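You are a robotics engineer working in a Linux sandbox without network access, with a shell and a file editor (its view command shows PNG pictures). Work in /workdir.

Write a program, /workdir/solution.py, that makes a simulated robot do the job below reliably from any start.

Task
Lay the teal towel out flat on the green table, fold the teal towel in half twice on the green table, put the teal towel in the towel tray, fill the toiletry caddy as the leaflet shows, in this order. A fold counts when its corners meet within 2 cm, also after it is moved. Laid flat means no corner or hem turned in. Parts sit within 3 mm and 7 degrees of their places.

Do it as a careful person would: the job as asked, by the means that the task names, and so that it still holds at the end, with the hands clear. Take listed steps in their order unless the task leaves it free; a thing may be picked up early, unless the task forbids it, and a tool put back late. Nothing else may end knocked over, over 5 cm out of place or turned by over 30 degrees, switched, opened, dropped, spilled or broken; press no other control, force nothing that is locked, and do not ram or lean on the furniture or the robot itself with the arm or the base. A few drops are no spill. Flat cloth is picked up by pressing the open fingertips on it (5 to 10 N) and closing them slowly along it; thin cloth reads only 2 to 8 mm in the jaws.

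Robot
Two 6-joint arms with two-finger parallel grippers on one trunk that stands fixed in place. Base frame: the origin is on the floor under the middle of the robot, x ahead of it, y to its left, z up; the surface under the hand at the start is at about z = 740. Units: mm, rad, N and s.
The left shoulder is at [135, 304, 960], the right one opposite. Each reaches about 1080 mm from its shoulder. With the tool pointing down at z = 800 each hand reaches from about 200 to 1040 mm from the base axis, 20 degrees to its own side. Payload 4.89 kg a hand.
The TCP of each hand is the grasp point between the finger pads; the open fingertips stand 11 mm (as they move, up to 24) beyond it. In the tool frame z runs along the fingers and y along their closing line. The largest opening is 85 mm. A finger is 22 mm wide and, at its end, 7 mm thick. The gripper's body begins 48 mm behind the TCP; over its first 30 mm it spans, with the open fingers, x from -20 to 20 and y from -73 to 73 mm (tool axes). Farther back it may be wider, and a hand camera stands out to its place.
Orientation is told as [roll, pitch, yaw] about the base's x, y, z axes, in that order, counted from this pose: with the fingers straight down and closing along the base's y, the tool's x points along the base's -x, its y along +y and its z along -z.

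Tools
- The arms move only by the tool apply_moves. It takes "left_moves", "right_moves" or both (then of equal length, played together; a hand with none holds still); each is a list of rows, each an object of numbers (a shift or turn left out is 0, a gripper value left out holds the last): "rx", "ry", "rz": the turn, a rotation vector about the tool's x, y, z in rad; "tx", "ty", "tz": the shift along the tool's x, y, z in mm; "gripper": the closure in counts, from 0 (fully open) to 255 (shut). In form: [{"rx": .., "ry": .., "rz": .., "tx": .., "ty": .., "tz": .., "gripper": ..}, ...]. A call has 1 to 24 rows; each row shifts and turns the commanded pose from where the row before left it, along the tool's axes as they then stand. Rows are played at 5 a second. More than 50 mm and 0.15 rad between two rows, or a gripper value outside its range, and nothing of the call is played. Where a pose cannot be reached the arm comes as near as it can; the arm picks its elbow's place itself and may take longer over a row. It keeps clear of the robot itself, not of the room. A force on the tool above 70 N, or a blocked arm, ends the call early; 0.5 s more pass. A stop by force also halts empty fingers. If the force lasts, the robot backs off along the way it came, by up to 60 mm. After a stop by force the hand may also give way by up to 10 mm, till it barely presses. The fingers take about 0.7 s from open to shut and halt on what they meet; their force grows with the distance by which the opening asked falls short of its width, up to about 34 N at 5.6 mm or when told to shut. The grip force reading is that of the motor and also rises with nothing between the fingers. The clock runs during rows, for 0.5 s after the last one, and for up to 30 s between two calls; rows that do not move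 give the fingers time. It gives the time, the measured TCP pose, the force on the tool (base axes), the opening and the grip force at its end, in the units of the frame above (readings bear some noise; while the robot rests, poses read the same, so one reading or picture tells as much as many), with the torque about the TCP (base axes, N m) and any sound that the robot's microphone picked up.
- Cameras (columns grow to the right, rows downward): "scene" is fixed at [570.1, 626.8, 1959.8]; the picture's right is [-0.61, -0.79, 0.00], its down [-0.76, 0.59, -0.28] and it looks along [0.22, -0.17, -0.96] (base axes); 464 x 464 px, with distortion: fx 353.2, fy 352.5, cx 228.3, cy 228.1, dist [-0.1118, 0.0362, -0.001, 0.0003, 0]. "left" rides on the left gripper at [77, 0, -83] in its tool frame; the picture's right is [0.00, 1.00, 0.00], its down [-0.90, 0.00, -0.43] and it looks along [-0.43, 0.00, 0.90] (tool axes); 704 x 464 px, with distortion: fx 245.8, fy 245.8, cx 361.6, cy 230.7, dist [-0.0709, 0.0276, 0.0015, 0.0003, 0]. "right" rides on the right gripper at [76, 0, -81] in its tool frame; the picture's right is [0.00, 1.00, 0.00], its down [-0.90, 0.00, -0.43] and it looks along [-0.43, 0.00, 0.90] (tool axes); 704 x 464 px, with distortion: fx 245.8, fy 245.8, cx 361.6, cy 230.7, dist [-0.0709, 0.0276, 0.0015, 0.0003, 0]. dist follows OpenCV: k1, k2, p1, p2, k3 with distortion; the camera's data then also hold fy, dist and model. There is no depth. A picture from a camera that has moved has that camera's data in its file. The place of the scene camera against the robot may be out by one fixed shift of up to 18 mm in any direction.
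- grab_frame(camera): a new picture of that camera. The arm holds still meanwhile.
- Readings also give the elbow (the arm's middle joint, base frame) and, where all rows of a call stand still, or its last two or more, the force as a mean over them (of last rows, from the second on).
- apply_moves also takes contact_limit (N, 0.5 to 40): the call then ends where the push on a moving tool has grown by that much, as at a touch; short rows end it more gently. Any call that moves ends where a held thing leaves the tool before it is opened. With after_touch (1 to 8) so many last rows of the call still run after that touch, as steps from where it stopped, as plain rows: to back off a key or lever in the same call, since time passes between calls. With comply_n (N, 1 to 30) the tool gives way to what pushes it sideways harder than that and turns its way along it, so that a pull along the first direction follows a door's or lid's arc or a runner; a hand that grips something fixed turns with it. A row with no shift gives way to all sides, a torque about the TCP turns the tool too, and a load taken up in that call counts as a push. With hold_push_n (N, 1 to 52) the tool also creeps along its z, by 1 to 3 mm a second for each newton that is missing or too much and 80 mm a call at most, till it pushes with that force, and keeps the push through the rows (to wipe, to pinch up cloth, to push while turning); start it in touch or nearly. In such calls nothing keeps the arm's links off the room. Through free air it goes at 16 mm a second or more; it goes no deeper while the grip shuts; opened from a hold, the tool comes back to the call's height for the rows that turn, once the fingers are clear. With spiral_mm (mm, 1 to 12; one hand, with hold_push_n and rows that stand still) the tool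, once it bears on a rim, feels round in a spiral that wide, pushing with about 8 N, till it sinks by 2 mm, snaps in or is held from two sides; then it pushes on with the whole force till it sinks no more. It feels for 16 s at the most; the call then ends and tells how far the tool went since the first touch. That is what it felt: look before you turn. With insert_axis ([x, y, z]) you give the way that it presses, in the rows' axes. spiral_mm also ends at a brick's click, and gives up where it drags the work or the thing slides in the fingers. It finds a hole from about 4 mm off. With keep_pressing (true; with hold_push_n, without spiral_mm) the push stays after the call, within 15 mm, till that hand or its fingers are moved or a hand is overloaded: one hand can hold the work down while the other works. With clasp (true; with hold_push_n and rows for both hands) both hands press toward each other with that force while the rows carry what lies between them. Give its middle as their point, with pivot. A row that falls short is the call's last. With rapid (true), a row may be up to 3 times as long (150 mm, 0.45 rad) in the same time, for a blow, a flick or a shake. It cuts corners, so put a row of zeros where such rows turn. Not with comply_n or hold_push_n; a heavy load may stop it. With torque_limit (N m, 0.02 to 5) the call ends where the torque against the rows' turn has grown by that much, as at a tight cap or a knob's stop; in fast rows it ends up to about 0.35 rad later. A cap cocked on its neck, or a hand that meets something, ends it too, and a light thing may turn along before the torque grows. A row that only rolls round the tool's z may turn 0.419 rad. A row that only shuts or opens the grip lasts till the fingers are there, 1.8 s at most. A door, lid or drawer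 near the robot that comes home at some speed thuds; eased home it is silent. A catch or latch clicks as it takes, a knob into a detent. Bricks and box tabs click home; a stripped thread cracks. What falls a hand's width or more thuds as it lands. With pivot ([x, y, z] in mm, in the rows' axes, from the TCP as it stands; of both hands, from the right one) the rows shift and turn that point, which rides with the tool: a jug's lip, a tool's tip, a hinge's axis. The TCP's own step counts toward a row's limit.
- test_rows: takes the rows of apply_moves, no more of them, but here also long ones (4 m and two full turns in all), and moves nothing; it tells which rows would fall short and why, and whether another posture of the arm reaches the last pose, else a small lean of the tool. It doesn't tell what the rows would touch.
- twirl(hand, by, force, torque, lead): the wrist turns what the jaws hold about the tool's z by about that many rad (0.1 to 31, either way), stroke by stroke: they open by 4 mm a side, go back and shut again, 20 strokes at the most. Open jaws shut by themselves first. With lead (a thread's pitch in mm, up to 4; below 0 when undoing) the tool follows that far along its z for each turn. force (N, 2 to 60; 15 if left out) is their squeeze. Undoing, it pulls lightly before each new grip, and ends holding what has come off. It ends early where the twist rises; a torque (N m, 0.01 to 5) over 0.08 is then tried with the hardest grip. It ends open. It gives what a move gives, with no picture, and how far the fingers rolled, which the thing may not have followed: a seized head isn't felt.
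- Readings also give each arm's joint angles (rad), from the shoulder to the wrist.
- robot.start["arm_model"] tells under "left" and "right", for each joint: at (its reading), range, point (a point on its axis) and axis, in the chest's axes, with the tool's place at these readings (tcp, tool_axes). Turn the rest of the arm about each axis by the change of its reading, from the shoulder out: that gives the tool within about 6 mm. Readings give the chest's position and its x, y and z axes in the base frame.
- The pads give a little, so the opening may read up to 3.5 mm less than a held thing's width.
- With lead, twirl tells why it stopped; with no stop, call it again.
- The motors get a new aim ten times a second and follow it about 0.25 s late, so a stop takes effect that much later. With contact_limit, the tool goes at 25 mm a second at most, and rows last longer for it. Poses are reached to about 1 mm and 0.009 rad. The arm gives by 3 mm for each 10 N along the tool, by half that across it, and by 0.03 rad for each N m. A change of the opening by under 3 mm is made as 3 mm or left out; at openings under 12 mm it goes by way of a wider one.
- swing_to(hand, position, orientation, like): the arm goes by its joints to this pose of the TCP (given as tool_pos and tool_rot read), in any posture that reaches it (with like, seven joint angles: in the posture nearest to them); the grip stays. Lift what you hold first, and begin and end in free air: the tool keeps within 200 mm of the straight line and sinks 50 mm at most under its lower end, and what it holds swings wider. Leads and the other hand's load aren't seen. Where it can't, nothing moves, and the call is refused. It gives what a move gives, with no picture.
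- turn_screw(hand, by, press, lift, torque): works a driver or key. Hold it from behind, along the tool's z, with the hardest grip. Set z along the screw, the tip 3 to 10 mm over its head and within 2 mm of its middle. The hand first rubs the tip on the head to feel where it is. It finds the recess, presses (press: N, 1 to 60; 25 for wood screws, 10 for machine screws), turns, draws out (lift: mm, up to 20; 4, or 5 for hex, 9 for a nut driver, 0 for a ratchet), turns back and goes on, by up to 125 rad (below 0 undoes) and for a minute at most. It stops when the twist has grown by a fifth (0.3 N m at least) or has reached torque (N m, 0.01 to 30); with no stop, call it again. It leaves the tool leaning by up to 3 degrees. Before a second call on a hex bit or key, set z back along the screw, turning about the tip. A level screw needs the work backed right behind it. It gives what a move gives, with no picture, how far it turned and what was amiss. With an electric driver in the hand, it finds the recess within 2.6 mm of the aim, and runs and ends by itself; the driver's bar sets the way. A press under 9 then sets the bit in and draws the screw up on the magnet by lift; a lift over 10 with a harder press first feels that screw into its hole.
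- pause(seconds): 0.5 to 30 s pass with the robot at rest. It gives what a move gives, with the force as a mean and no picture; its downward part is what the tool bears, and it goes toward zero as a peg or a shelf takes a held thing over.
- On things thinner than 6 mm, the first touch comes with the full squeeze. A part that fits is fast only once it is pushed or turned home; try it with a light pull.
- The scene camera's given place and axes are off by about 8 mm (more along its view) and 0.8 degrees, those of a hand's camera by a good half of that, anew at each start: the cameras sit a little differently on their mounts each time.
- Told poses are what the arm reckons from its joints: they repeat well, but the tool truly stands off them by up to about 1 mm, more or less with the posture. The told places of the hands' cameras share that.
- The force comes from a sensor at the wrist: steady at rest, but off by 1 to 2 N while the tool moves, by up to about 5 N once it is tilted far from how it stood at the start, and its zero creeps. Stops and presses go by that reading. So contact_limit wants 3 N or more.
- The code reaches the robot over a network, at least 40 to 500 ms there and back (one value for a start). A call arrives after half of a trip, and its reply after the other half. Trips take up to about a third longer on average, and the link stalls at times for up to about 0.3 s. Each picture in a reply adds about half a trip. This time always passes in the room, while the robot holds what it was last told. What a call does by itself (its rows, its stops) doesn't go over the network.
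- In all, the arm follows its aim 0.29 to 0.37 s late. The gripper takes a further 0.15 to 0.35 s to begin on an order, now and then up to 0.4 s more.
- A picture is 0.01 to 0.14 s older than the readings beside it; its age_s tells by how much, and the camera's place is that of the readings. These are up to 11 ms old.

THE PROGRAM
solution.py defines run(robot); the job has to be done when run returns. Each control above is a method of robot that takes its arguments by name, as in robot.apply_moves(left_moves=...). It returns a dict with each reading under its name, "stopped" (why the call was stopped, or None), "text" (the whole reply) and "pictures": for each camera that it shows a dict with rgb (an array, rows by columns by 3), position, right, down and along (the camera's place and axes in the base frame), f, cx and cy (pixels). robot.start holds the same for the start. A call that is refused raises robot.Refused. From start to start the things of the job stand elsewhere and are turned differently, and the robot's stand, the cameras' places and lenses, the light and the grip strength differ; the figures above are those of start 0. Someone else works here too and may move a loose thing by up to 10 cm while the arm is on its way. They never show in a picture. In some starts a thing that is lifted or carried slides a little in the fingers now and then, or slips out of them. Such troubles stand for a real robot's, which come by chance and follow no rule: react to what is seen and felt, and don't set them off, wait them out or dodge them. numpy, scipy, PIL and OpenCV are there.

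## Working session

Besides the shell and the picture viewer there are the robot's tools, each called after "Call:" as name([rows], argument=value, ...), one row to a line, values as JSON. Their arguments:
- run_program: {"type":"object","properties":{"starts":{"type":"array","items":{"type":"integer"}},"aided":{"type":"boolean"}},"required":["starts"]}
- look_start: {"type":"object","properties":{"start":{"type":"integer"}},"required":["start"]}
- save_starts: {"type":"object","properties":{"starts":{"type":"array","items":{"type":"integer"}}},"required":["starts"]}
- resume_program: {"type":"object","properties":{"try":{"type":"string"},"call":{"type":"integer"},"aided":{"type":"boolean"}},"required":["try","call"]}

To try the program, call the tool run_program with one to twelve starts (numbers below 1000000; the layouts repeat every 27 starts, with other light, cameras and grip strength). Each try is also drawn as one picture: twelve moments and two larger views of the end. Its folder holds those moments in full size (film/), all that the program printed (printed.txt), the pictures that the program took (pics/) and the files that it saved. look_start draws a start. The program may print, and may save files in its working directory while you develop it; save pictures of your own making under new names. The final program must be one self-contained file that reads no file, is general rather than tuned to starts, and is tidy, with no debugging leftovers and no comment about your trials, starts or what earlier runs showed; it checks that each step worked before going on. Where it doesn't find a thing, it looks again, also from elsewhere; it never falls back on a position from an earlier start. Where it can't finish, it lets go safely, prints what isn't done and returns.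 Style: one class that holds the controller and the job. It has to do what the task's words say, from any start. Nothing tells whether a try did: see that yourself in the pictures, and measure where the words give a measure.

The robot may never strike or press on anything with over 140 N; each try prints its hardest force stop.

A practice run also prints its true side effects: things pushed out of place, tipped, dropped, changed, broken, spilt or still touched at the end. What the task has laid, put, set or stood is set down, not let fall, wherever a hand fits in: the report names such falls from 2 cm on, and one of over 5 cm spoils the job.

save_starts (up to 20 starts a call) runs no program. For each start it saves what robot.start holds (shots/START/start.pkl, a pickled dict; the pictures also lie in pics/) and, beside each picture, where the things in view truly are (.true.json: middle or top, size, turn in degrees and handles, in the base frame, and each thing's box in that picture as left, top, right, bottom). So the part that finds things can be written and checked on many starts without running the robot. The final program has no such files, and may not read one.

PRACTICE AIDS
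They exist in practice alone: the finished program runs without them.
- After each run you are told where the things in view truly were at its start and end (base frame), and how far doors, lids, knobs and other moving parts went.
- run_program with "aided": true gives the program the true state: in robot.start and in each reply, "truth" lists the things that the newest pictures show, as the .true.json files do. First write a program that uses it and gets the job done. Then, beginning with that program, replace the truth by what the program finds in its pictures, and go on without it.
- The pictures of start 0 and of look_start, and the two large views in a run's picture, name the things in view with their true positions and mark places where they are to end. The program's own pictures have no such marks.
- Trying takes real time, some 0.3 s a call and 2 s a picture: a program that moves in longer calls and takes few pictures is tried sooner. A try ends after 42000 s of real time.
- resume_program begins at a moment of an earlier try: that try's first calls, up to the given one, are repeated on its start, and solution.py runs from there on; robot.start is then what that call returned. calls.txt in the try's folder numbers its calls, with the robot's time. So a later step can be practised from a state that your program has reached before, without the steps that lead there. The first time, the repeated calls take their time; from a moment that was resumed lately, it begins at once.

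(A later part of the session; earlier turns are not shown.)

Call:
run_program(starts=[0,1,3,4,5,9,12,14,15,16,20,22], aided=true)

```text
start 0: the program ran to its end; ended at 770 s after 320 calls; force stops 4, the hardest at 106 N; side effects: none; picture: runs/045_start0/film.png
truly, at the start (base frame, mm): teal towel middle [816.0, 455.0, 764.0], its own corners [[929.0, 456.0, 743.0], [792.0, 402.0, 742.0], [774.0, 332.0, 749.0], [836.0, 606.0, 746.0]], 26% lying open; green table top [958.0, 315.0, 740.0], turned -135.0 degrees; towel tray inside top [1087.0, 709.0, 746.0], turned -140.0 degrees; toiletry caddy middle [656.0, 150.0, 759.0], turned -135.0 degrees; shampoo bottle middle [634.0, 284.0, 787.0], turned -135.0 degrees; conditioner bottle middle [497.0, 162.0, 787.0], turned -158.0 degrees; shower gel bottle middle [578.0, 228.0, 787.0], turned -135.0 degrees; body lotion bottle middle [460.0, 209.0, 787.0], turned -175.0 degrees; soap dish middle [585.0, 333.0, 759.0], turned -135.0 degrees; lavender soap middle [535.0, 383.0, 758.0], turned -135.0 degrees; cotton bud pot middle [533.0, 260.0, 774.0], turned -112.0 degrees; pot lid middle [456.0, 320.0, 757.0], turned -138.0 degrees; lip balm tin middle [400.0, 268.0, 760.0], turned -82.0 degrees; toiletries board middle [580.0, 226.0, 744.0], turned -135.0 degrees
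truly, at the end (base frame, mm): teal towel middle [1060.0, 737.0, 758.0], its own corners [[947.0, 761.0, 767.0], [939.0, 754.0, 764.0], [930.0, 739.0, 753.0], [939.0, 753.0, 749.0]], 27% lying open; green table top [958.0, 315.0, 740.0], turned -135.0 degrees; towel tray inside top [1087.0, 709.0, 746.0], turned -140.0 degrees; toiletry caddy middle [656.0, 150.0, 759.0], turned -135.0 degrees; shampoo bottle middle [634.0, 284.0, 787.0], turned -135.0 degrees; conditioner bottle middle [497.0, 162.0, 787.0], turned -158.0 degrees; shower gel bottle middle [578.0, 228.0, 787.0], turned -135.0 degrees; body lotion bottle middle [460.0, 209.0, 787.0], turned -175.0 degrees; soap dish middle [585.0, 333.0, 759.0], turned -135.0 degrees; lavender soap middle [535.0, 383.0, 758.0], turned -135.0 degrees; cotton bud pot middle [533.0, 260.0, 774.0], turned -112.0 degrees; pot lid middle [456.0, 320.0, 757.0], turned -138.0 degrees; lip balm tin middle [400.0, 268.0, 760.0], turned -82.0 degrees
RESULT flat t483
RESULT fold1 True box(209,307) t533 top-bottom [[8.0, -6.0], [4.0, -1.0]]
RESULT fold2 True box(150,211) t622 max 11 (2,-11,7) (0,-8,15) (-1,-4,19)
Trying again: an arm was held up.
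RESULT fold2 False box(106,245) t667 max 14 (2,-13,5) (1,-11,15) (2,-8,21)
RESULT fold2 True box(151,211) t679 max 17 (-1,-12,3) (5,-6,28) (6,4,36)
RESULT lifted D134 max 23 (0,-23,8) (6,-12,10) (6,-4,10)
RESULT fold2T True box(167,208) t740 max 28 (-16,3,4) (1,-1,15) (11,0,18)
RESULT towel done t757

start 1: the program ran to its end; ended at 1008 s after 348 calls; force stops 0; side effects: none; picture: runs/045_start1/film.png
truly, at the start (base frame, mm): teal towel middle [851.0, 278.0, 765.0], its own corners [[964.0, 280.0, 743.0], [827.0, 225.0, 742.0], [810.0, 155.0, 750.0], [864.0, 405.0, 777.0]], 26% lying open; green table top [993.0, 138.0, 740.0], turned -135.0 degrees; towel tray inside top [1042.0, 469.0, 746.0], turned -111.0 degrees; toiletry caddy middle [656.0, -51.0, 759.0], turned -134.0 degrees; shampoo bottle middle [670.0, 107.0, 787.0], turned -135.0 degrees; conditioner bottle middle [558.0, -5.0, 787.0], turned -135.0 degrees; shower gel bottle middle [600.0, 67.0, 787.0], turned 122.0 degrees; body lotion bottle middle [506.0, 14.0, 787.0], turned 58.0 degrees; soap dish middle [620.0, 156.0, 759.0], turned -135.0 degrees; lavender soap middle [571.0, 206.0, 758.0], turned -135.0 degrees; cotton bud pot middle [554.0, 105.0, 774.0], turned 158.0 degrees; pot lid middle [515.0, 150.0, 757.0], turned -135.0 degrees; lip balm tin middle [453.0, 126.0, 760.0], turned 142.0 degrees; toiletries board middle [615.0, 50.0, 744.0], turned -135.0 degrees
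truly, at the end (base frame, mm): teal towel middle [1007.0, 462.0, 758.0], its own corners [[892.0, 427.0, 750.0], [899.0, 413.0, 754.0], [891.0, 417.0, 760.0], [890.0, 425.0, 766.0]], 26% lying open; green table top [993.0, 138.0, 740.0], turned -135.0 degrees; towel tray inside top [1042.0, 469.0, 746.0], turned -111.0 degrees; toiletry caddy middle [656.0, -51.0, 759.0], turned -134.0 degrees; shampoo bottle middle [670.0, 107.0, 787.0], turned -135.0 degrees; conditioner bottle middle [558.0, -5.0, 787.0], turned -135.0 degrees; shower gel bottle middle [600.0, 67.0, 787.0], turned 122.0 degrees; body lotion bottle middle [506.0, 14.0, 787.0], turned 58.0 degrees; soap dish middle [620.0, 156.0, 759.0], turned -135.0 degrees; lavender soap middle [571.0, 206.0, 758.0], turned -135.0 degrees; cotton bud pot middle [554.0, 105.0, 774.0], turned 158.0 degrees; pot lid middle [515.0, 150.0, 757.0], turned -135.0 degrees; lip balm tin middle [453.0, 126.0, 760.0], turned 142.0 degrees
RESULT flat t402
Trying again: the towel slipped from the fingers.
RESULT flat t757
RESULT fold1 True box(210,305) t813 top-bottom [[4.0, -3.0], [1.0, -2.0]]
RESULT fold2 True box(153,210) t907 max 15 (-8,-11,5) (-7,-13,11) (-4,-7,17)
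RESULT lifted D148 max 16 (-6,-13,1) (-2,-16,6) (2,-9,10)
RESULT fold2T True box(148,212) t988 max 16 (-5,15,4) (-8,6,10) (-3,0,16)
RESULT towel done t994

start 3: the program ran to its end; ended at 441 s after 180 calls; force stops 0; side effects: none; picture: runs/045_start3/film.png
truly, at the start (base frame, mm): teal towel middle [887.0, 242.0, 764.0], its own corners [[1000.0, 244.0, 743.0], [863.0, 189.0, 742.0], [845.0, 120.0, 749.0], [907.0, 394.0, 746.0]], 26% lying open; green table top [1029.0, 103.0, 740.0], turned -135.0 degrees; towel tray inside top [1122.0, 451.0, 746.0], turned -159.0 degrees; toiletry caddy middle [708.0, -75.0, 759.0], turned -137.0 degrees; shampoo bottle middle [692.0, 60.0, 787.0], turned -137.0 degrees; conditioner bottle middle [576.0, -24.0, 787.0], turned -43.0 degrees; shower gel bottle middle [655.0, 14.0, 787.0], turned -96.0 degrees; body lotion bottle middle [528.0, 5.0, 787.0], turned -137.0 degrees; soap dish middle [645.0, 111.0, 759.0], turned -137.0 degrees; lavender soap middle [597.0, 163.0, 758.0], turned -137.0 degrees; cotton bud pot middle [587.0, 58.0, 774.0], turned -137.0 degrees; pot lid middle [539.0, 110.0, 757.0], turned -137.0 degrees; lip balm tin middle [504.0, 57.0, 760.0], turned -47.0 degrees; toiletries board middle [635.0, 5.0, 744.0], turned -137.0 degrees
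truly, at the end (base frame, mm): teal towel middle [1098.0, 476.0, 757.0], its own corners [[996.0, 539.0, 769.0], [983.0, 528.0, 763.0], [985.0, 522.0, 757.0], [990.0, 530.0, 750.0]], 27% lying open; green table top [1029.0, 103.0, 740.0], turned -135.0 degrees; towel tray inside top [1122.0, 451.0, 746.0], turned -159.0 degrees; toiletry caddy middle [708.0, -75.0, 759.0], turned -137.0 degrees; shampoo bottle middle [692.0, 60.0, 787.0], turned -137.0 degrees; conditioner bottle middle [576.0, -24.0, 787.0], turned -43.0 degrees; shower gel bottle middle [655.0, 14.0, 787.0], turned -96.0 degrees; body lotion bottle middle [528.0, 5.0, 787.0], turned -137.0 degrees; soap dish middle [645.0, 111.0, 759.0], turned -137.0 degrees; lavender soap middle [597.0, 163.0, 758.0], turned -137.0 degrees; cotton bud pot middle [587.0, 58.0, 774.0], turned -137.0 degrees; pot lid middle [539.0, 110.0, 757.0], turned -137.0 degrees; lip balm tin middle [504.0, 57.0, 760.0], turned -47.0 degrees
RESULT flat t212
RESULT fold1 True box(211,306) t265 top-bottom [[6.0, -6.0], [-4.0, -9.0]]
RESULT fold2 True box(153,206) t352 max 14 (-6,-7,8) (-5,-11,14) (1,1,20)
RESULT lifted D142 max 14 (-4,-11,4) (-1,-12,10) (7,-1,10)
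RESULT fold2T True box(149,208) t422 max 20 (-9,2,7) (-6,-4,13) (11,-2,19)
RESULT towel done t427

start 4: the program ran to its end; ended at 432 s after 199 calls; force stops 0; side effects: none; picture: runs/045_start4/film.png
truly, at the start (base frame, mm): teal towel middle [816.0, 455.0, 764.0], its own corners [[929.0, 456.0, 743.0], [792.0, 402.0, 742.0], [774.0, 332.0, 749.0], [836.0, 606.0, 746.0]], 26% lying open; green table top [958.0, 315.0, 740.0], turned -135.0 degrees; towel tray inside top [1087.0, 659.0, 746.0], turned -109.0 degrees; toiletry caddy middle [656.0, 150.0, 759.0], turned -135.0 degrees; shampoo bottle middle [634.0, 284.0, 787.0], turned -135.0 degrees; conditioner bottle middle [517.0, 190.0, 787.0], turned 6.0 degrees; shower gel bottle middle [572.0, 245.0, 787.0], turned 152.0 degrees; body lotion bottle middle [473.0, 221.0, 787.0], turned -135.0 degrees; soap dish middle [585.0, 333.0, 759.0], turned -135.0 degrees; lavender soap middle [535.0, 383.0, 758.0], turned -135.0 degrees; cotton bud pot middle [529.0, 277.0, 774.0], turned -135.0 degrees; pot lid middle [473.0, 320.0, 757.0], turned -89.0 degrees; lip balm tin middle [397.0, 259.0, 760.0], turned 82.0 degrees; toiletries board middle [580.0, 226.0, 744.0], turned -135.0 degrees
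truly, at the end (base frame, mm): teal towel middle [1059.0, 653.0, 758.0], its own corners [[953.0, 602.0, 767.0], [944.0, 603.0, 759.0], [954.0, 587.0, 751.0], [953.0, 602.0, 749.0]], 28% lying open; green table top [958.0, 315.0, 740.0], turned -135.0 degrees; towel tray inside top [1087.0, 659.0, 746.0], turned -109.0 degrees; toiletry caddy middle [656.0, 150.0, 759.0], turned -135.0 degrees; shampoo bottle middle [634.0, 284.0, 787.0], turned -135.0 degrees; conditioner bottle middle [517.0, 190.0, 787.0], turned 6.0 degrees; shower gel bottle middle [572.0, 245.0, 787.0], turned 152.0 degrees; body lotion bottle middle [473.0, 221.0, 787.0], turned -135.0 degrees; soap dish middle [585.0, 333.0, 759.0], turned -135.0 degrees; lavender soap middle [535.0, 383.0, 758.0], turned -135.0 degrees; cotton bud pot middle [529.0, 277.0, 774.0], turned -135.0 degrees; pot lid middle [473.0, 320.0, 757.0], turned -89.0 degrees; lip balm tin middle [397.0, 259.0, 760.0], turned 82.0 degrees
RESULT flat t194
Trying again: the fingers did not catch the towel.
RESULT flat t225
RESULT fold1 True box(208,307) t276 top-bottom [[2.0, 4.0], [-4.0, 1.0]]
RESULT fold2 True box(150,213) t353 max 16 (-4,-15,3) (10,-6,9) (-1,-6,18)
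RESULT lifted D148 max 18 (-1,-18,0) (14,-10,7) (4,-10,10)
RESULT fold2T True box(155,221) t414 max 19 (-10,11,2) (-6,-7,10) (0,0,18)
RESULT towel done t421

start 5: the program ran to its end; ended at 943 s after 357 calls; force stops 0; side effects: none; picture: runs/045_start5/film.png
truly, at the start (base frame, mm): teal towel middle [887.0, 242.0, 764.0], its own corners [[1000.0, 244.0, 743.0], [863.0, 189.0, 742.0], [845.0, 120.0, 749.0], [907.0, 394.0, 746.0]], 26% lying open; green table top [1029.0, 103.0, 740.0], turned -135.0 degrees; towel tray inside top [1095.0, 444.0, 746.0], turned -165.0 degrees; toiletry caddy middle [727.0, -62.0, 759.0], turned -135.0 degrees; shampoo bottle middle [658.0, 7.0, 787.0], turned -121.0 degrees; conditioner bottle middle [612.0, -31.0, 787.0], turned -45.0 degrees; shower gel bottle middle [531.0, -77.0, 755.0], turned 135.0 degrees; body lotion bottle middle [544.0, 9.0, 787.0], turned -135.0 degrees; soap dish middle [655.0, 121.0, 759.0], turned -135.0 degrees; lavender soap middle [591.0, 157.0, 758.0], turned -45.0 degrees; cotton bud pot middle [594.0, 41.0, 774.0], turned -24.0 degrees; pot lid middle [533.0, 129.0, 757.0], turned -48.0 degrees; lip balm tin middle [484.0, 61.0, 760.0], turned -81.0 degrees; toiletries board middle [651.0, 14.0, 744.0], turned -135.0 degrees
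truly, at the end (base frame, mm): teal towel middle [946.0, 170.0, 754.0], its own corners [[899.0, 6.0, 750.0], [877.0, -7.0, 748.0], [802.0, 273.0, 752.0], [907.0, 284.0, 743.0]], 43% lying open; green table top [1029.0, 103.0, 740.0], turned -135.0 degrees; towel tray inside top [1095.0, 444.0, 746.0], turned -165.0 degrees; toiletry caddy middle [727.0, -62.0, 759.0], turned -135.0 degrees; shampoo bottle middle [658.0, 7.0, 787.0], turned -121.0 degrees; conditioner bottle middle [612.0, -31.0, 787.0], turned -45.0 degrees; shower gel bottle middle [531.0, -77.0, 755.0], turned 135.0 degrees; body lotion bottle middle [544.0, 9.0, 787.0], turned -135.0 degrees; soap dish middle [655.0, 121.0, 759.0], turned -135.0 degrees; lavender soap middle [591.0, 157.0, 758.0], turned -45.0 degrees; cotton bud pot middle [594.0, 41.0, 774.0], turned -24.0 degrees; pot lid middle [533.0, 129.0, 757.0], turned -48.0 degrees; lip balm tin middle [484.0, 61.0, 760.0], turned -81.0 degrees
RESULT flat t630
RESULT fold1 True box(207,304) t678 top-bottom [[-1.0, 5.0], [-8.0, 1.0]]
RESULT fold2 False box(159,220) t757 max 40 (-13,-23,4) (-20,-28,6) (-26,-30,12)
RESULT fold2 False box(158,222) t762 max 40 (-13,-23,4) (-20,-28,6) (-26,-30,12)
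FAILED time

start 9: the program ran to its end; ended at 936 s after 372 calls; force stops 8, the hardest at 123 N; side effects: none; picture: runs/045_start9/film.png
truly, at the start (base frame, mm): teal towel middle [851.0, 349.0, 764.0], its own corners [[964.0, 350.0, 743.0], [827.0, 296.0, 742.0], [810.0, 226.0, 749.0], [872.0, 500.0, 746.0]], 26% lying open; green table top [993.0, 209.0, 740.0], turned -135.0 degrees; towel tray inside top [1063.0, 575.0, 746.0], turned -137.0 degrees; toiletry caddy middle [670.0, -3.0, 759.0], turned 135.0 degrees; shampoo bottle middle [670.0, 178.0, 787.0], turned -135.0 degrees; conditioner bottle middle [430.0, 167.0, 787.0], turned -70.0 degrees; shower gel bottle middle [614.0, 122.0, 787.0], turned -135.0 degrees; body lotion bottle middle [518.0, 103.0, 787.0], turned -35.0 degrees; soap dish middle [620.0, 227.0, 759.0], turned -135.0 degrees; lavender soap middle [571.0, 277.0, 758.0], turned -135.0 degrees; cotton bud pot middle [564.0, 171.0, 774.0], turned -135.0 degrees; pot lid middle [506.0, 235.0, 757.0], turned 156.0 degrees; lip balm tin middle [465.0, 124.0, 760.0], turned 33.0 degrees; toiletries board middle [615.0, 120.0, 744.0], turned -135.0 degrees
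truly, at the end (base frame, mm): teal towel middle [872.0, 325.0, 751.0], its own corners [[722.0, 310.0, 743.0], [845.0, 119.0, 749.0], [785.0, 371.0, 743.0], [773.0, 433.0, 746.0]], 41% lying open; green table top [993.0, 209.0, 740.0], turned -135.0 degrees; towel tray inside top [1063.0, 575.0, 746.0], turned -137.0 degrees; toiletry caddy middle [670.0, -3.0, 759.0], turned 135.0 degrees; shampoo bottle middle [670.0, 178.0, 787.0], turned -135.0 degrees; conditioner bottle middle [430.0, 167.0, 787.0], turned -70.0 degrees; shower gel bottle middle [614.0, 122.0, 787.0], turned -135.0 degrees; body lotion bottle middle [518.0, 103.0, 787.0], turned -35.0 degrees; soap dish middle [620.0, 227.0, 759.0], turned -135.0 degrees; lavender soap middle [571.0, 277.0, 758.0], turned -135.0 degrees; cotton bud pot middle [564.0, 171.0, 774.0], turned -135.0 degrees; pot lid middle [506.0, 235.0, 757.0], turned 156.0 degrees; lip balm tin middle [465.0, 124.0, 760.0], turned 33.0 degrees
RESULT flat t210
RESULT fold1 True box(207,304) t262 top-bottom [[3.0, 8.0], [0.0, 1.0]]
RESULT fold2 True box(155,212) t348 max 17 (11,-6,7) (6,-16,14) (1,-3,23)
Trying again: an arm was held up.
RESULT fold2 False box(134,298) t396 max 17 (9,-8,8) (5,-16,13) (1,-4,25)
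RESULT fold2 False box(118,140) t400 max 15 (6,-6,14) (4,-14,23) (4,-1,28)
Trying again: the fingers did not catch the towel.
RESULT flat t650
RESULT fold1 True box(209,302) t698 top-bottom [[6.0, 7.0], [-2.0, -2.0]]
RESULT fold2 True box(156,210) t789 max 47 (-9,-9,5) (2,36,9) (7,28,18)
Trying again: the towel did not slide as far as it should.
RESULT fold2 False box(163,223) t827 max 53 (6,42,4) (-9,-9,5) (10,7,20)
RESULT fold2 False box(153,221) t833 max 53 (6,42,4) (-9,-9,5) (10,7,20)
FAILED time

start 12: the program ran to its end; ended at 444 s after 180 calls; force stops 0; side effects: none; picture: runs/045_start12/film.png
truly, at the start (base frame, mm): teal towel middle [851.0, 278.0, 764.0], its own corners [[964.0, 280.0, 743.0], [827.0, 225.0, 742.0], [810.0, 155.0, 749.0], [872.0, 429.0, 746.0]], 26% lying open; green table top [993.0, 138.0, 740.0], turned -135.0 degrees; towel tray inside top [1104.0, 468.0, 746.0], turned -163.0 degrees; toiletry caddy middle [726.0, 9.0, 759.0], turned 47.0 degrees; shampoo bottle middle [670.0, 107.0, 787.0], turned -135.0 degrees; conditioner bottle middle [578.0, -52.0, 787.0], turned -100.0 degrees; shower gel bottle middle [614.0, 51.0, 787.0], turned -135.0 degrees; body lotion bottle middle [507.0, 21.0, 787.0], turned 30.0 degrees; soap dish middle [620.0, 156.0, 759.0], turned -135.0 degrees; lavender soap middle [571.0, 206.0, 758.0], turned -135.0 degrees; cotton bud pot middle [564.0, 100.0, 774.0], turned -135.0 degrees; pot lid middle [515.0, 150.0, 757.0], turned -135.0 degrees; lip balm tin middle [463.0, 105.0, 760.0], turned 67.0 degrees; toiletries board middle [615.0, 49.0, 744.0], turned -135.0 degrees
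truly, at the end (base frame, mm): teal towel middle [1082.0, 493.0, 758.0], its own corners [[983.0, 555.0, 769.0], [968.0, 552.0, 761.0], [971.0, 553.0, 755.0], [978.0, 547.0, 749.0]], 27% lying open; green table top [993.0, 138.0, 740.0], turned -135.0 degrees; towel tray inside top [1104.0, 468.0, 746.0], turned -163.0 degrees; toiletry caddy middle [726.0, 9.0, 759.0], turned 47.0 degrees; shampoo bottle middle [670.0, 107.0, 787.0], turned -135.0 degrees; conditioner bottle middle [578.0, -52.0, 787.0], turned -100.0 degrees; shower gel bottle middle [614.0, 51.0, 787.0], turned -135.0 degrees; body lotion bottle middle [507.0, 21.0, 787.0], turned 30.0 degrees; soap dish middle [620.0, 156.0, 759.0], turned -135.0 degrees; lavender soap middle [571.0, 206.0, 758.0], turned -135.0 degrees; cotton bud pot middle [564.0, 100.0, 774.0], turned -135.0 degrees; pot lid middle [515.0, 150.0, 757.0], turned -135.0 degrees; lip balm tin middle [463.0, 105.0, 760.0], turned 67.0 degrees
RESULT flat t215
RESULT fold1 True box(206,303) t267 top-bottom [[5.0, 5.0], [0.0, 1.0]]
RESULT fold2 True box(153,212) t356 max 13 (8,-4,6) (3,-13,10) (-1,-1,20)
RESULT lifted D148 max 15 (9,-6,6) (4,-3,10) (6,-14,13)
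RESULT fold2T True box(148,207) t426 max 15 (-1,-9,6) (-4,-11,12) (9,-2,20)
RESULT towel done t431

start 14: the program ran to its end; ended at 440 s after 185 calls; force stops 0; side effects: none; picture: runs/045_start14/film.png
truly, at the start (base frame, mm): teal towel middle [816.0, 455.0, 764.0], its own corners [[929.0, 456.0, 743.0], [792.0, 402.0, 742.0], [774.0, 332.0, 749.0], [836.0, 606.0, 746.0]], 26% lying open; green table top [958.0, 315.0, 740.0], turned -135.0 degrees; towel tray inside top [1094.0, 678.0, 746.0], turned -142.0 degrees; toiletry caddy middle [656.0, 150.0, 759.0], turned -135.0 degrees; shampoo bottle middle [619.0, 284.0, 787.0], turned 6.0 degrees; conditioner bottle middle [535.0, 172.0, 787.0], turned -98.0 degrees; shower gel bottle middle [578.0, 228.0, 787.0], turned -135.0 degrees; body lotion bottle middle [465.0, 209.0, 787.0], turned 49.0 degrees; soap dish middle [585.0, 333.0, 759.0], turned -135.0 degrees; lavender soap middle [535.0, 383.0, 758.0], turned -135.0 degrees; cotton bud pot middle [529.0, 277.0, 774.0], turned -135.0 degrees; pot lid middle [455.0, 327.0, 757.0], turned -113.0 degrees; lip balm tin middle [424.0, 271.0, 760.0], turned -135.0 degrees; toiletries board middle [580.0, 226.0, 744.0], turned -135.0 degrees
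truly, at the end (base frame, mm): teal towel middle [1071.0, 704.0, 758.0], its own corners [[950.0, 715.0, 764.0], [945.0, 722.0, 757.0], [946.0, 710.0, 753.0], [958.0, 730.0, 749.0]], 27% lying open; green table top [958.0, 315.0, 740.0], turned -135.0 degrees; towel tray inside top [1094.0, 678.0, 746.0], turned -142.0 degrees; toiletry caddy middle [656.0, 150.0, 759.0], turned -135.0 degrees; shampoo bottle middle [619.0, 284.0, 787.0], turned 6.0 degrees; conditioner bottle middle [535.0, 172.0, 787.0], turned -98.0 degrees; shower gel bottle middle [578.0, 228.0, 787.0], turned -135.0 degrees; body lotion bottle middle [465.0, 209.0, 787.0], turned 49.0 degrees; soap dish middle [585.0, 333.0, 759.0], turned -135.0 degrees; lavender soap middle [535.0, 383.0, 758.0], turned -135.0 degrees; cotton bud pot middle [529.0, 277.0, 774.0], turned -135.0 degrees; pot lid middle [455.0, 327.0, 757.0], turned -113.0 degrees; lip balm tin middle [424.0, 271.0, 760.0], turned -135.0 degrees
RESULT flat t210
RESULT fold1 True box(209,308) t263 top-bottom [[-4.0, 2.0], [-10.0, -4.0]]
RESULT fold2 True box(154,211) t351 max 24 (-8,-22,3) (2,-20,7) (-8,-23,14)
RESULT lifted D138 max 25 (-6,-23,6) (4,-21,12) (-5,-24,13)
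RESULT fold2T True box(154,208) t418 max 23 (-23,6,4) (-15,-4,8) (-16,5,15)
RESULT towel done t427

start 15: the program ran to its end; ended at 426 s after 184 calls; force stops 0; side effects: none; picture: runs/045_start15/film.png
truly, at the start (base frame, mm): teal towel middle [887.0, 242.0, 764.0], its own corners [[1000.0, 244.0, 743.0], [863.0, 189.0, 742.0], [845.0, 120.0, 749.0], [907.0, 394.0, 746.0]], 26% lying open; green table top [1029.0, 103.0, 740.0], turned -135.0 degrees; towel tray inside top [1115.0, 445.0, 746.0], turned -162.0 degrees; toiletry caddy middle [763.0, -48.0, 759.0], turned -145.0 degrees; shampoo bottle middle [685.0, 39.0, 787.0], turned 114.0 degrees; conditioner bottle middle [578.0, -52.0, 787.0], turned -107.0 degrees; shower gel bottle middle [625.0, -13.0, 787.0], turned 1.0 degrees; body lotion bottle middle [549.0, 31.0, 787.0], turned -157.0 degrees; soap dish middle [649.0, 116.0, 759.0], turned -137.0 degrees; lavender soap middle [582.0, 155.0, 758.0], turned 118.0 degrees; cotton bud pot middle [591.0, 62.0, 774.0], turned -137.0 degrees; pot lid middle [543.0, 113.0, 757.0], turned -137.0 degrees; lip balm tin middle [485.0, 59.0, 760.0], turned -137.0 degrees; toiletries board middle [640.0, 9.0, 744.0], turned -137.0 degrees
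truly, at the end (base frame, mm): teal towel middle [1094.0, 467.0, 758.0], its own corners [[996.0, 523.0, 771.0], [981.0, 533.0, 762.0], [983.0, 527.0, 755.0], [994.0, 530.0, 750.0]], 27% lying open; green table top [1029.0, 103.0, 740.0], turned -135.0 degrees; towel tray inside top [1115.0, 445.0, 746.0], turned -162.0 degrees; toiletry caddy middle [763.0, -48.0, 759.0], turned -145.0 degrees; shampoo bottle middle [685.0, 39.0, 787.0], turned 114.0 degrees; conditioner bottle middle [578.0, -52.0, 787.0], turned -107.0 degrees; shower gel bottle middle [625.0, -13.0, 787.0], turned 1.0 degrees; body lotion bottle middle [549.0, 31.0, 787.0], turned -157.0 degrees; soap dish middle [649.0, 116.0, 759.0], turned -137.0 degrees; lavender soap middle [582.0, 155.0, 758.0], turned 118.0 degrees; cotton bud pot middle [591.0, 62.0, 774.0], turned -137.0 degrees; pot lid middle [543.0, 113.0, 757.0], turned -137.0 degrees; lip balm tin middle [485.0, 59.0, 760.0], turned -137.0 degrees
RESULT flat t201
RESULT fold1 True box(208,301) t252 top-bottom [[-0.0, 13.0], [-5.0, 1.0]]
RESULT fold2 False box(154,215) t336 max 19 (4,-12,5) (4,-18,10) (-13,-8,22)
RESULT fold2 True box(154,214) t341 max 19 (4,-12,5) (4,-18,10) (-13,-8,22)
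RESULT lifted D144 max 20 (4,-15,5) (-7,-11,8) (6,-19,13)
RESULT fold2T True box(147,210) t408 max 18 (-10,-6,5) (-7,-11,12) (-4,6,21)
RESULT towel done t413

start 16: the program ran to its end; ended at 983 s after 378 calls; force stops 0; side effects: none; picture: runs/045_start16/film.png
truly, at the start (base frame, mm): teal towel middle [887.0, 243.0, 764.0], its own corners [[1000.0, 244.0, 743.0], [863.0, 190.0, 742.0], [845.0, 120.0, 749.0], [907.0, 394.0, 746.0]], 26% lying open; green table top [1029.0, 103.0, 740.0], turned -135.0 degrees; towel tray inside top [1111.0, 481.0, 746.0], turned -115.0 degrees; toiletry caddy middle [679.0, -137.0, 759.0], turned -140.0 degrees; shampoo bottle middle [655.0, 110.0, 787.0], turned 79.0 degrees; conditioner bottle middle [623.0, -23.0, 787.0], turned -148.0 degrees; shower gel bottle middle [789.0, -22.0, 787.0], turned -44.0 degrees; body lotion bottle middle [518.0, -4.0, 787.0], turned -161.0 degrees; soap dish middle [600.0, 60.0, 759.0], turned 53.0 degrees; lavender soap middle [606.0, 171.0, 758.0], turned -135.0 degrees; cotton bud pot middle [729.0, 11.0, 774.0], turned 41.0 degrees; pot lid middle [535.0, 110.0, 757.0], turned -161.0 degrees; lip balm tin middle [494.0, 59.0, 760.0], turned -135.0 degrees; toiletries board middle [651.0, 14.0, 744.0], turned -135.0 degrees
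truly, at the end (base frame, mm): teal towel middle [769.0, 275.0, 752.0], its own corners [[778.0, 404.0, 743.0], [764.0, 383.0, 743.0], [782.0, 388.0, 765.0], [782.0, 407.0, 748.0]], 28% lying open; green table top [1029.0, 103.0, 740.0], turned -135.0 degrees; towel tray inside top [1111.0, 481.0, 746.0], turned -115.0 degrees; toiletry caddy middle [679.0, -137.0, 759.0], turned -140.0 degrees; shampoo bottle middle [655.0, 110.0, 787.0], turned 79.0 degrees; conditioner bottle middle [623.0, -23.0, 787.0], turned -148.0 degrees; shower gel bottle middle [789.0, -22.0, 787.0], turned -44.0 degrees; body lotion bottle middle [518.0, -4.0, 787.0], turned -161.0 degrees; soap dish middle [600.0, 60.0, 759.0], turned 53.0 degrees; lavender soap middle [606.0, 171.0, 758.0], turned -135.0 degrees; cotton bud pot middle [729.0, 11.0, 774.0], turned 41.0 degrees; pot lid middle [535.0, 110.0, 757.0], turned -161.0 degrees; lip balm tin middle [494.0, 59.0, 760.0], turned -135.0 degrees
RESULT flat t205
RESULT fold1 True box(207,302) t256 top-bottom [[-0.0, 25.0], [-5.0, 26.0]]
RESULT fold2 False box(157,223) t340 max 32 (28,-16,0) (21,-7,5) (10,-7,40)
RESULT fold2 False box(157,223) t345 max 32 (28,-16,0) (21,-7,5) (10,-7,40)
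RESULT flat t829
RESULT fold1 True box(212,300) t880 top-bottom [[6.0, 13.0], [-1.0, 2.0]]
RESULT fold2 False box(149,223) t964 max 30 (-25,5,0) (5,1,5) (-8,14,22)
RESULT fold2 False box(148,225) t969 max 30 (-25,5,0) (5,1,5) (-8,14,22)
FAILED time

start 20: the program ran to its end; ended at 613 s after 248 calls; force stops 0; side effects: none; picture: runs/045_start20/film.png
truly, at the start (base frame, mm): teal towel middle [887.0, 243.0, 764.0], its own corners [[1000.0, 244.0, 743.0], [863.0, 190.0, 742.0], [845.0, 120.0, 750.0], [903.0, 384.0, 761.0]], 26% lying open; green table top [1029.0, 103.0, 740.0], turned -135.0 degrees; towel tray inside top [1095.0, 436.0, 746.0], turned -113.0 degrees; toiletry caddy middle [721.0, -70.0, 759.0], turned -137.0 degrees; shampoo bottle middle [703.0, 64.0, 787.0], turned -137.0 degrees; conditioner bottle middle [588.0, -44.0, 787.0], turned -137.0 degrees; shower gel bottle middle [416.0, 26.0, 755.0], turned 132.0 degrees; body lotion bottle middle [523.0, -12.0, 787.0], turned -132.0 degrees; soap dish middle [655.0, 115.0, 759.0], turned -137.0 degrees; lavender soap middle [669.0, 18.0, 758.0], turned -62.0 degrees; cotton bud pot middle [598.0, 61.0, 774.0], turned -137.0 degrees; pot lid middle [550.0, 112.0, 757.0], turned -137.0 degrees; lip balm tin middle [518.0, 63.0, 760.0], turned -165.0 degrees; toiletries board middle [647.0, 9.0, 744.0], turned -137.0 degrees
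truly, at the end (base frame, mm): teal towel middle [1061.0, 435.0, 757.0], its own corners [[946.0, 390.0, 754.0], [945.0, 401.0, 751.0], [946.0, 406.0, 770.0], [943.0, 392.0, 760.0]], 27% lying open; green table top [1029.0, 103.0, 740.0], turned -135.0 degrees; towel tray inside top [1096.0, 439.0, 746.0], turned -114.0 degrees; toiletry caddy middle [721.0, -70.0, 759.0], turned -137.0 degrees; shampoo bottle middle [703.0, 64.0, 787.0], turned -137.0 degrees; conditioner bottle middle [588.0, -44.0, 787.0], turned -137.0 degrees; shower gel bottle middle [416.0, 26.0, 755.0], turned 132.0 degrees; body lotion bottle middle [523.0, -12.0, 787.0], turned -132.0 degrees; soap dish middle [655.0, 115.0, 759.0], turned -137.0 degrees; lavender soap middle [669.0, 18.0, 758.0], turned -62.0 degrees; cotton bud pot middle [598.0, 61.0, 774.0], turned -137.0 degrees; pot lid middle [550.0, 112.0, 757.0], turned -137.0 degrees; lip balm tin middle [518.0, 63.0, 760.0], turned -165.0 degrees
Trying again: the fingers did not catch the towel.
RESULT MOVED #47 towel tray inside [1.0, 3.0, 0.0]
RESULT MOVED #47 towel tray [1.0, 3.0, 0.0]
RESULT flat t386
RESULT fold1 True box(211,304) t437 top-bottom [[6.0, 0.0], [1.0, -3.0]]
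RESULT fold2 True box(154,207) t525 max 18 (-3,-9,4) (-8,-16,8) (-5,-5,19)
RESULT lifted D148 max 16 (-3,-11,3) (-4,-16,7) (-2,-6,8)
RESULT fold2T True box(147,203) t595 max 16 (-7,8,3) (-8,5,9) (4,-3,19)
RESULT towel done t600

start 22: the program ran to its end; ended at 545 s after 228 calls; force stops 0; side effects: none; picture: runs/045_start22/film.png
truly, at the start (base frame, mm): teal towel middle [816.0, 455.0, 764.0], its own corners [[929.0, 456.0, 743.0], [792.0, 402.0, 742.0], [774.0, 332.0, 749.0], [836.0, 606.0, 746.0]], 26% lying open; green table top [958.0, 315.0, 740.0], turned -135.0 degrees; towel tray inside top [1060.0, 661.0, 746.0], turned -118.0 degrees; toiletry caddy middle [714.0, 178.0, 759.0], turned 64.0 degrees; shampoo bottle middle [634.0, 284.0, 787.0], turned -135.0 degrees; conditioner bottle middle [543.0, 116.0, 787.0], turned -21.0 degrees; shower gel bottle middle [578.0, 228.0, 787.0], turned -135.0 degrees; body lotion bottle middle [491.0, 226.0, 787.0], turned -167.0 degrees; soap dish middle [585.0, 333.0, 759.0], turned -135.0 degrees; lavender soap middle [525.0, 383.0, 758.0], turned 160.0 degrees; cotton bud pot middle [529.0, 277.0, 774.0], turned -135.0 degrees; pot lid middle [479.0, 327.0, 757.0], turned -135.0 degrees; lip balm tin middle [454.0, 272.0, 760.0], turned -59.0 degrees; toiletries board middle [580.0, 226.0, 744.0], turned -135.0 degrees
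truly, at the end (base frame, mm): teal towel middle [1031.0, 664.0, 758.0], its own corners [[908.0, 625.0, 760.0], [922.0, 617.0, 764.0], [917.0, 638.0, 750.0], [916.0, 613.0, 752.0]], 27% lying open; green table top [958.0, 315.0, 740.0], turned -135.0 degrees; towel tray inside top [1060.0, 661.0, 746.0], turned -118.0 degrees; toiletry caddy middle [714.0, 183.0, 759.0], turned 67.0 degrees; shampoo bottle middle [634.0, 284.0, 787.0], turned -135.0 degrees; conditioner bottle middle [543.0, 116.0, 787.0], turned -21.0 degrees; shower gel bottle middle [578.0, 228.0, 787.0], turned -135.0 degrees; body lotion bottle middle [491.0, 226.0, 787.0], turned -167.0 degrees; soap dish middle [585.0, 333.0, 759.0], turned -135.0 degrees; lavender soap middle [525.0, 383.0, 758.0], turned 160.0 degrees; cotton bud pot middle [529.0, 277.0, 774.0], turned -135.0 degrees; pot lid middle [479.0, 327.0, 757.0], turned -135.0 degrees; lip balm tin middle [454.0, 272.0, 760.0], turned -59.0 degrees
RESULT MOVED #76 toiletry caddy [-1.0, 3.0, 0.0]
Trying again: an arm was held up.
RESULT flat t321
RESULT fold1 True box(208,306) t370 top-bottom [[-4.0, 6.0], [-7.0, -1.0]]
RESULT fold2 True box(157,211) t457 max 32 (9,24,0) (9,1,5) (-11,-2,8)
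RESULT lifted D148 max 32 (-7,-25,3) (-14,-28,10) (2,-25,11)
RESULT fold2T True box(152,219) t523 max 25 (-18,17,2) (-16,3,10) (-11,18,14)
RESULT towel done t532
```

```bash
cd /workdir; for s in 0 9; do echo == $s; grep -n "hardest\|force on the tool" runs/045_start$s/log.txt | cut -c1-250 | head; done; awk '/RESULT fold2 True/{f=1} f' runs/045_start0/log.txt | cut -c1-200 | head -50
```

```text
== 0
129:    #256 stopped in row 7 (left hand): the force on the tool passed its limit a | stopped in row 7 (left hand): the force on the tool passed its limit at 73 N (the readings are from after the stop); the commanded pose is now the measured one
131:    #258 stopped in row 3 (left hand): the force on the tool passed its limit a | stopped in row 3 (left hand): the force on the tool passed its limit at 105 N (the readings are from after the stop); the commanded pose is now the measured one
132:    #261 stopped in row 4 (left hand): the force on the tool passed its limit a | stopped in row 4 (left hand): the force on the tool passed its limit at 81 N (the readings are from after the stop); the commanded pose is now the measured one
133:    #263 stopped in row 3 (left hand): the force on the tool passed its limit a | stopped in row 3 (left hand): the force on the tool passed its limit at 106 N (the readings are from after the stop); the commanded pose is now the measured one
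== 9
75:    #155 stopped in row 7 (left hand): the force on the tool passed its limit a | stopped in row 7 (left hand): the force on the tool passed its limit at 71 N (the readings are from after the stop); the commanded pose is now the measured one
77:    #157 stopped in row 3 (left hand): the force on the tool passed its limit a | stopped in row 3 (left hand): the force on the tool passed its limit at 123 N (the readings are from after the stop); the commanded pose is now the measured one
78:    #160 stopped in row 4 (left hand): the force on the tool passed its limit a | stopped in row 4 (left hand): the force on the tool passed its limit at 82 N (the readings are from after the stop); the commanded pose is now the measured one
79:    #162 stopped in row 3 (left hand): the force on the tool passed its limit a | stopped in row 3 (left hand): the force on the tool passed its limit at 83 N (the readings are from after the stop); the commanded pose is now the measured one
84:    #164 stopped in row 3 (left hand): the force on the tool passed its limit a | stopped in row 3 (left hand): the force on the tool passed its limit at 80 N (the readings are from after the stop); the commanded pose is now the measured one
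85:    #166 stopped in row 3 (left hand): the force on the tool passed its limit a | stopped in row 3 (left hand): the force on the tool passed its limit at 117 N (the readings are from after the stop); the commanded pose is now the measured one
90:    #168 stopped in row 3 (left hand): the force on the tool passed its limit a | stopped in row 3 (left hand): the force on the tool passed its limit at 89 N (the readings are from after the stop); the commanded pose is now the measured one
91:    #170 stopped in row 3 (left hand): the force on the tool passed its limit a | stopped in row 3 (left hand): the force on the tool passed its limit at 88 N (the readings are from after the stop); the commanded pose is now the measured one
RESULT fold2 True box(150,211) t622 max 11 (2,-11,7) (0,-8,15) (-1,-4,19)
#245 t630 tray [364.2 235.4   4.7] (array([360.2, 234.5]), 5.1741485595703125)
#245 t630  preslide (24,50,22) (25,45,18) (27,43,10) (25,53,3) open 0.27 top 35
#250 t642  slid (24,-34,15) (24,-40,9) (25,-40,-3) (23,-27,-8) open 0.26 top 35
#254 t647 NEAR (26,-36) (24,-34,15) (24,-40,9) (25,-40,-3) (23,-27,-8) open 0.26 top 35
      found [ 26.6 -38.6] f7
    #256 stopped in row 7 (left hand): the force on the tool passed its limit a | stopped in row 7 (left hand): the force on the tool passed its limit at 73 N (the readings are from after the stop); t
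Trying again: an arm was held up.
    #258 stopped in row 3 (left hand): the force on the tool passed its limit a | stopped in row 3 (left hand): the force on the tool passed its limit at 105 N (the readings are from after the stop); 
    #261 stopped in row 4 (left hand): the force on the tool passed its limit a | stopped in row 4 (left hand): the force on the tool passed its limit at 81 N (the readings are from after the stop); t
    #263 stopped in row 3 (left hand): the force on the tool passed its limit a | stopped in row 3 (left hand): the force on the tool passed its limit at 106 N (the readings are from after the stop); 
#264 t667 SEE (23,-35,19) (22,-38,13) (23,-41,3) (21,-27,-2) open 0.26 top 35
      area 0.091 box (106,245) room 16 (-144,3)f39 (-216,44)f27 (-191,39)f199 (13,43)f19 (18,68)f42 (29,43)f20 (18,-31)f14 (-3,-35)f45
#264 t667 fold2 False box(106,245) t667 (23,-35,19) (22,-38,13) (23,-41,3) (21,-27,-2) open 0.26 top 35
RESULT fold2 False box(106,245) t667 max 14 (2,-13,5) (1,-11,15) (2,-8,21)
#268 t679 SEE (25,-23,18) (24,-34,10) (19,-39,-15) (19,-27,-18) open 0.27 top 33
      area 0.245 box (151,211) room 63 (-179,-8)f10 (-161,131)f7 (50,105)f11 (23,-35)f11
#268 t679 fold2 True box(151,211) t679 (25,-23,18) (24,-34,10) (19,-39,-15) (19,-27,-18) open 0.27 top 33
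RESULT fold2 True box(151,211) t679 max 17 (-1,-12,3) (5,-6,28) (6,4,36)
#272 t684 tray [365.8 232.6   4.8] (array([360.2, 234.5]), 5.1741485595703125)
#272 t684  preslide (25,-23,18) (24,-34,10) (19,-39,-15) (19,-27,-18) open 0.27 top 33
#277 t694  slid (25,-25,17) (25,-36,10) (20,-41,-16) (20,-27,-20) open 0.27 top 33
#281 t700 NEAR (23,-36) (25,-25,17) (25,-36,10) (20,-41,-16) (20,-27,-20) open 0.27 top 33
      found [ 27.4 -37.2] f9
#288 t716  carry l(-65,45,243) | (-34,27,259) (-34,18,259) (-40,8,257) (-40,30,249) open 0.13 top 261
#288 t716 lifted D134 (-34,27,259) (-34,18,259) (-40,8,257) (-40,30,249) open 0.13 top 261
RESULT lifted D134 max 23 (0,-23,8) (6,-12,10) (6,-4,10)
#290 t723  carry l(321,209,230) | (308,175,245) (298,175,245) (286,181,243) (309,183,236) open 0.13 top 248
#291 t726  carry l(315,137,44) | (304,106,64) (294,106,65) (282,112,63) (303,112,54) open 0.26 top 65
#301 t740 SEE (298,99,27) (288,98,24) (271,102,13) (287,99,9) open 0.27 top 37
      area 0.241 box (167,208) room -55 (270,105)f6 (285,288)f14 (343,306)f30 (444,275)f7 (437,97)f8
#301 t740 fold2T True box(167,208) t740 (298,99,27) (288,98,24) (271,102,13) (287,99,9) open 0.27 top 37
RESULT fold2T True box(167,208) t740 max 28 (-16,3,4) (1,-1,15) (11,0,18)
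#317 t757 tray [363.3 234.    3.8] (array([360.2, 234.5]), 5.1741485595703125)
RESULT towel done t757
```

```bash
cd /workdir && awk '/RESULT fold2 True/{f=1} f' runs/045_start9/log.txt | cut -c1-220 | head -32
```

```text
RESULT fold2 True box(155,212) t348 max 17 (11,-6,7) (6,-16,14) (1,-3,23)
#144 t358 tray [299.1 210.7   1.6] (array([298.7, 211.1]), 1.9663192343432456)
#144 t358  preslide (21,51,26) (26,37,17) (31,48,10) (19,54,3) open 0.27 top 36
#149 t370  slid (21,-26,23) (26,-39,9) (30,-29,4) (19,-21,-2) open 0.27 top 35
#153 t376 NEAR (27,-36) (21,-26,23) (26,-39,9) (30,-29,4) (19,-21,-2) open 0.27 top 35
      found [ 27.3 -39. ] f4
    #155 stopped in row 7 (left hand): the force on the tool passed its limit a | stopped in row 7 (left hand): the force on the tool passed its limit at 71 N (the readings are from after the stop); the commanded pose is
Trying again: an arm was held up.
    #157 stopped in row 3 (left hand): the force on the tool passed its limit a | stopped in row 3 (left hand): the force on the tool passed its limit at 123 N (the readings are from after the stop); the commanded pose i
    #160 stopped in row 4 (left hand): the force on the tool passed its limit a | stopped in row 4 (left hand): the force on the tool passed its limit at 82 N (the readings are from after the stop); the commanded pose is
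    #162 stopped in row 3 (left hand): the force on the tool passed its limit a | stopped in row 3 (left hand): the force on the tool passed its limit at 83 N (the readings are from after the stop); the commanded pose is
#163 t396 SEE (21,-26,23) (24,-38,11) (28,-29,6) (19,-21,-2) open 0.27 top 35
      area 0.203 box (134,298) room -28 (-361,188)f11 (-360,309)f8 (-358,421)f31 (-224,263)f17 (-230,164)f20 (-261,126)f14
#163 t396 fold2 False box(134,298) t396 (21,-26,23) (24,-38,11) (28,-29,6) (19,-21,-2) open 0.27 top 35
RESULT fold2 False box(134,298) t396 max 17 (9,-8,8) (5,-16,13) (1,-4,25)
    #164 stopped in row 3 (left hand): the force on the tool passed its limit a | stopped in row 3 (left hand): the force on the tool passed its limit at 80 N (the readings are from after the stop); the commanded pose is
    #166 stopped in row 3 (left hand): the force on the tool passed its limit a | stopped in row 3 (left hand): the force on the tool passed its limit at 117 N (the readings are from after the stop); the commanded pose i
#167 t400 SEE (13,-21,40) (14,-34,35) (15,-26,26) (9,-20,12) open 0.26 top 40
      area 0.075 box (118,140) room 29 (-211,66)f12 (-215,120)f28 (-202,214)f24 (-109,156)f41 (-138,125)f42 (-158,39)f14
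#167 t400 fold2 False box(118,140) t400 (13,-21,40) (14,-34,35) (15,-26,26) (9,-20,12) open 0.26 top 40
RESULT fold2 False box(118,140) t400 max 15 (6,-6,14) (4,-14,23) (4,-1,28)
    #168 stopped in row 3 (left hand): the force on the tool passed its limit a | stopped in row 3 (left hand): the force on the tool passed its limit at 89 N (the readings are from after the stop); the commanded pose is
    #170 stopped in row 3 (left hand): the force on the tool passed its limit a | stopped in row 3 (left hand): the force on the tool passed its limit at 88 N (the readings are from after the stop); the commanded pose is
#171 t404 SEE (3,-5,61) (8,-21,57) (9,-16,47) (4,-15,30) open 0.26 top 61
      area 0.135 box (163,238) room 11 (-235,88)f16 (-260,161)f29 (-231,244)f21 (-24,210)f11 (-12,162)f12 (-185,68)f8
#176 t421 pinch l(-191,121,10) o0.0 | x61 l0.00
Trying again: the fingers did not catch the towel.
#184 t435 SEE (-9,-21,25) (-5,-38,10) (-8,-33,5) (-14,-25,-2) open 0.27 top 34
      area 0.275 box (164,216) room 30 (-208,1)f10 (-172,145)f8 (31,108)f12 (-6,-43)f5
#188 t449 pinch l(-126,103,14) o8.7 | x55 l0.00
#188 t449   flatspot [-206.   46.    0.]
#189 t455  carry l(-84,198,697) | (-58,203,552) (-67,223,522) (-59,245,519) (-51,269,529) open 0.11 top 726
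```

```bash
cd /workdir && grep -h " table \[" runs/045_start*/log.txt; grep -H "lifted D" runs/045_start*/log.txt | grep -v RESULT | cut -c1-60; sed -n 254,260p runs/045_start0/calls.txt | cut -c1-400; ls runs/045_start0 runs/045_start0/film | head -40
```

```text
#38 t72 table [-10.2 420.8] 45.17 z 740.0
#38 t86 table [ 24.7 422.8] 44.62 z 739.2
#38 t79 table [ 18.4 422.1] 45.00 z 739.8
#38 t81 table [ -9.3 421.7] 45.38 z 738.8
#38 t75 table [ -1.2 421.5] 45.02 z 740.0
#38 t76 table [  9.9 421.8] 45.02 z 740.0
#38 t75 table [  9.9 422.2] 45.29 z 740.1
#38 t75 table [  9.4 421.2] 44.94 z 739.8
#38 t79 table [ 29.7 421.6] 45.04 z 739.5
#38 t73 table [ -3.3 422.2] 44.84 z 739.4
#38 t71 table [ -2.1 420.6] 45.00 z 739.6
#38 t78 table [ -9.5 420.6] 44.97 z 740.1
runs/045_start0/log.txt:#288 t716 lifted D134 (-34,27,259) (
runs/045_start1/log.txt:#328 t959 lifted D148 (2,31,251) (-3
runs/045_start12/log.txt:#161 t403 lifted D148 (18,26,259) (
runs/045_start14/log.txt:#161 t393 lifted D138 (-51,16,259) 
runs/045_start15/log.txt:#165 t386 lifted D144 (-39,22,257) 
runs/045_start20/log.txt:#228 t569 lifted D148 (-17,18,256) 
runs/045_start22/log.txt:#204 t499 lifted D148 (-10,13,260) 
runs/045_start3/log.txt:#161 t399 lifted D142 (2,27,260) (-6
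runs/045_start4/log.txt:#175 t390 lifted D148 (-20,18,257) (
254 647.6 s grab_frame
255 652.0 s apply_moves
256 654.7 s apply_moves
257 660.4 s apply_moves
258 661.5 s apply_moves
259 663.3 s apply_moves
260 664.3 s apply_moves
runs/045_start0:
calls.txt
film
film.png
log.txt
pics
printed.txt
solution.py
state.bin

runs/045_start0/film:
00_0s.png
01_25s.png
02_65s.png
03_92s.png
04_142s.png
05_178s.png
06_253s.png
07_316s.png
08_441s.png
09_551s.png
10_727s.png
11_770s.png
```

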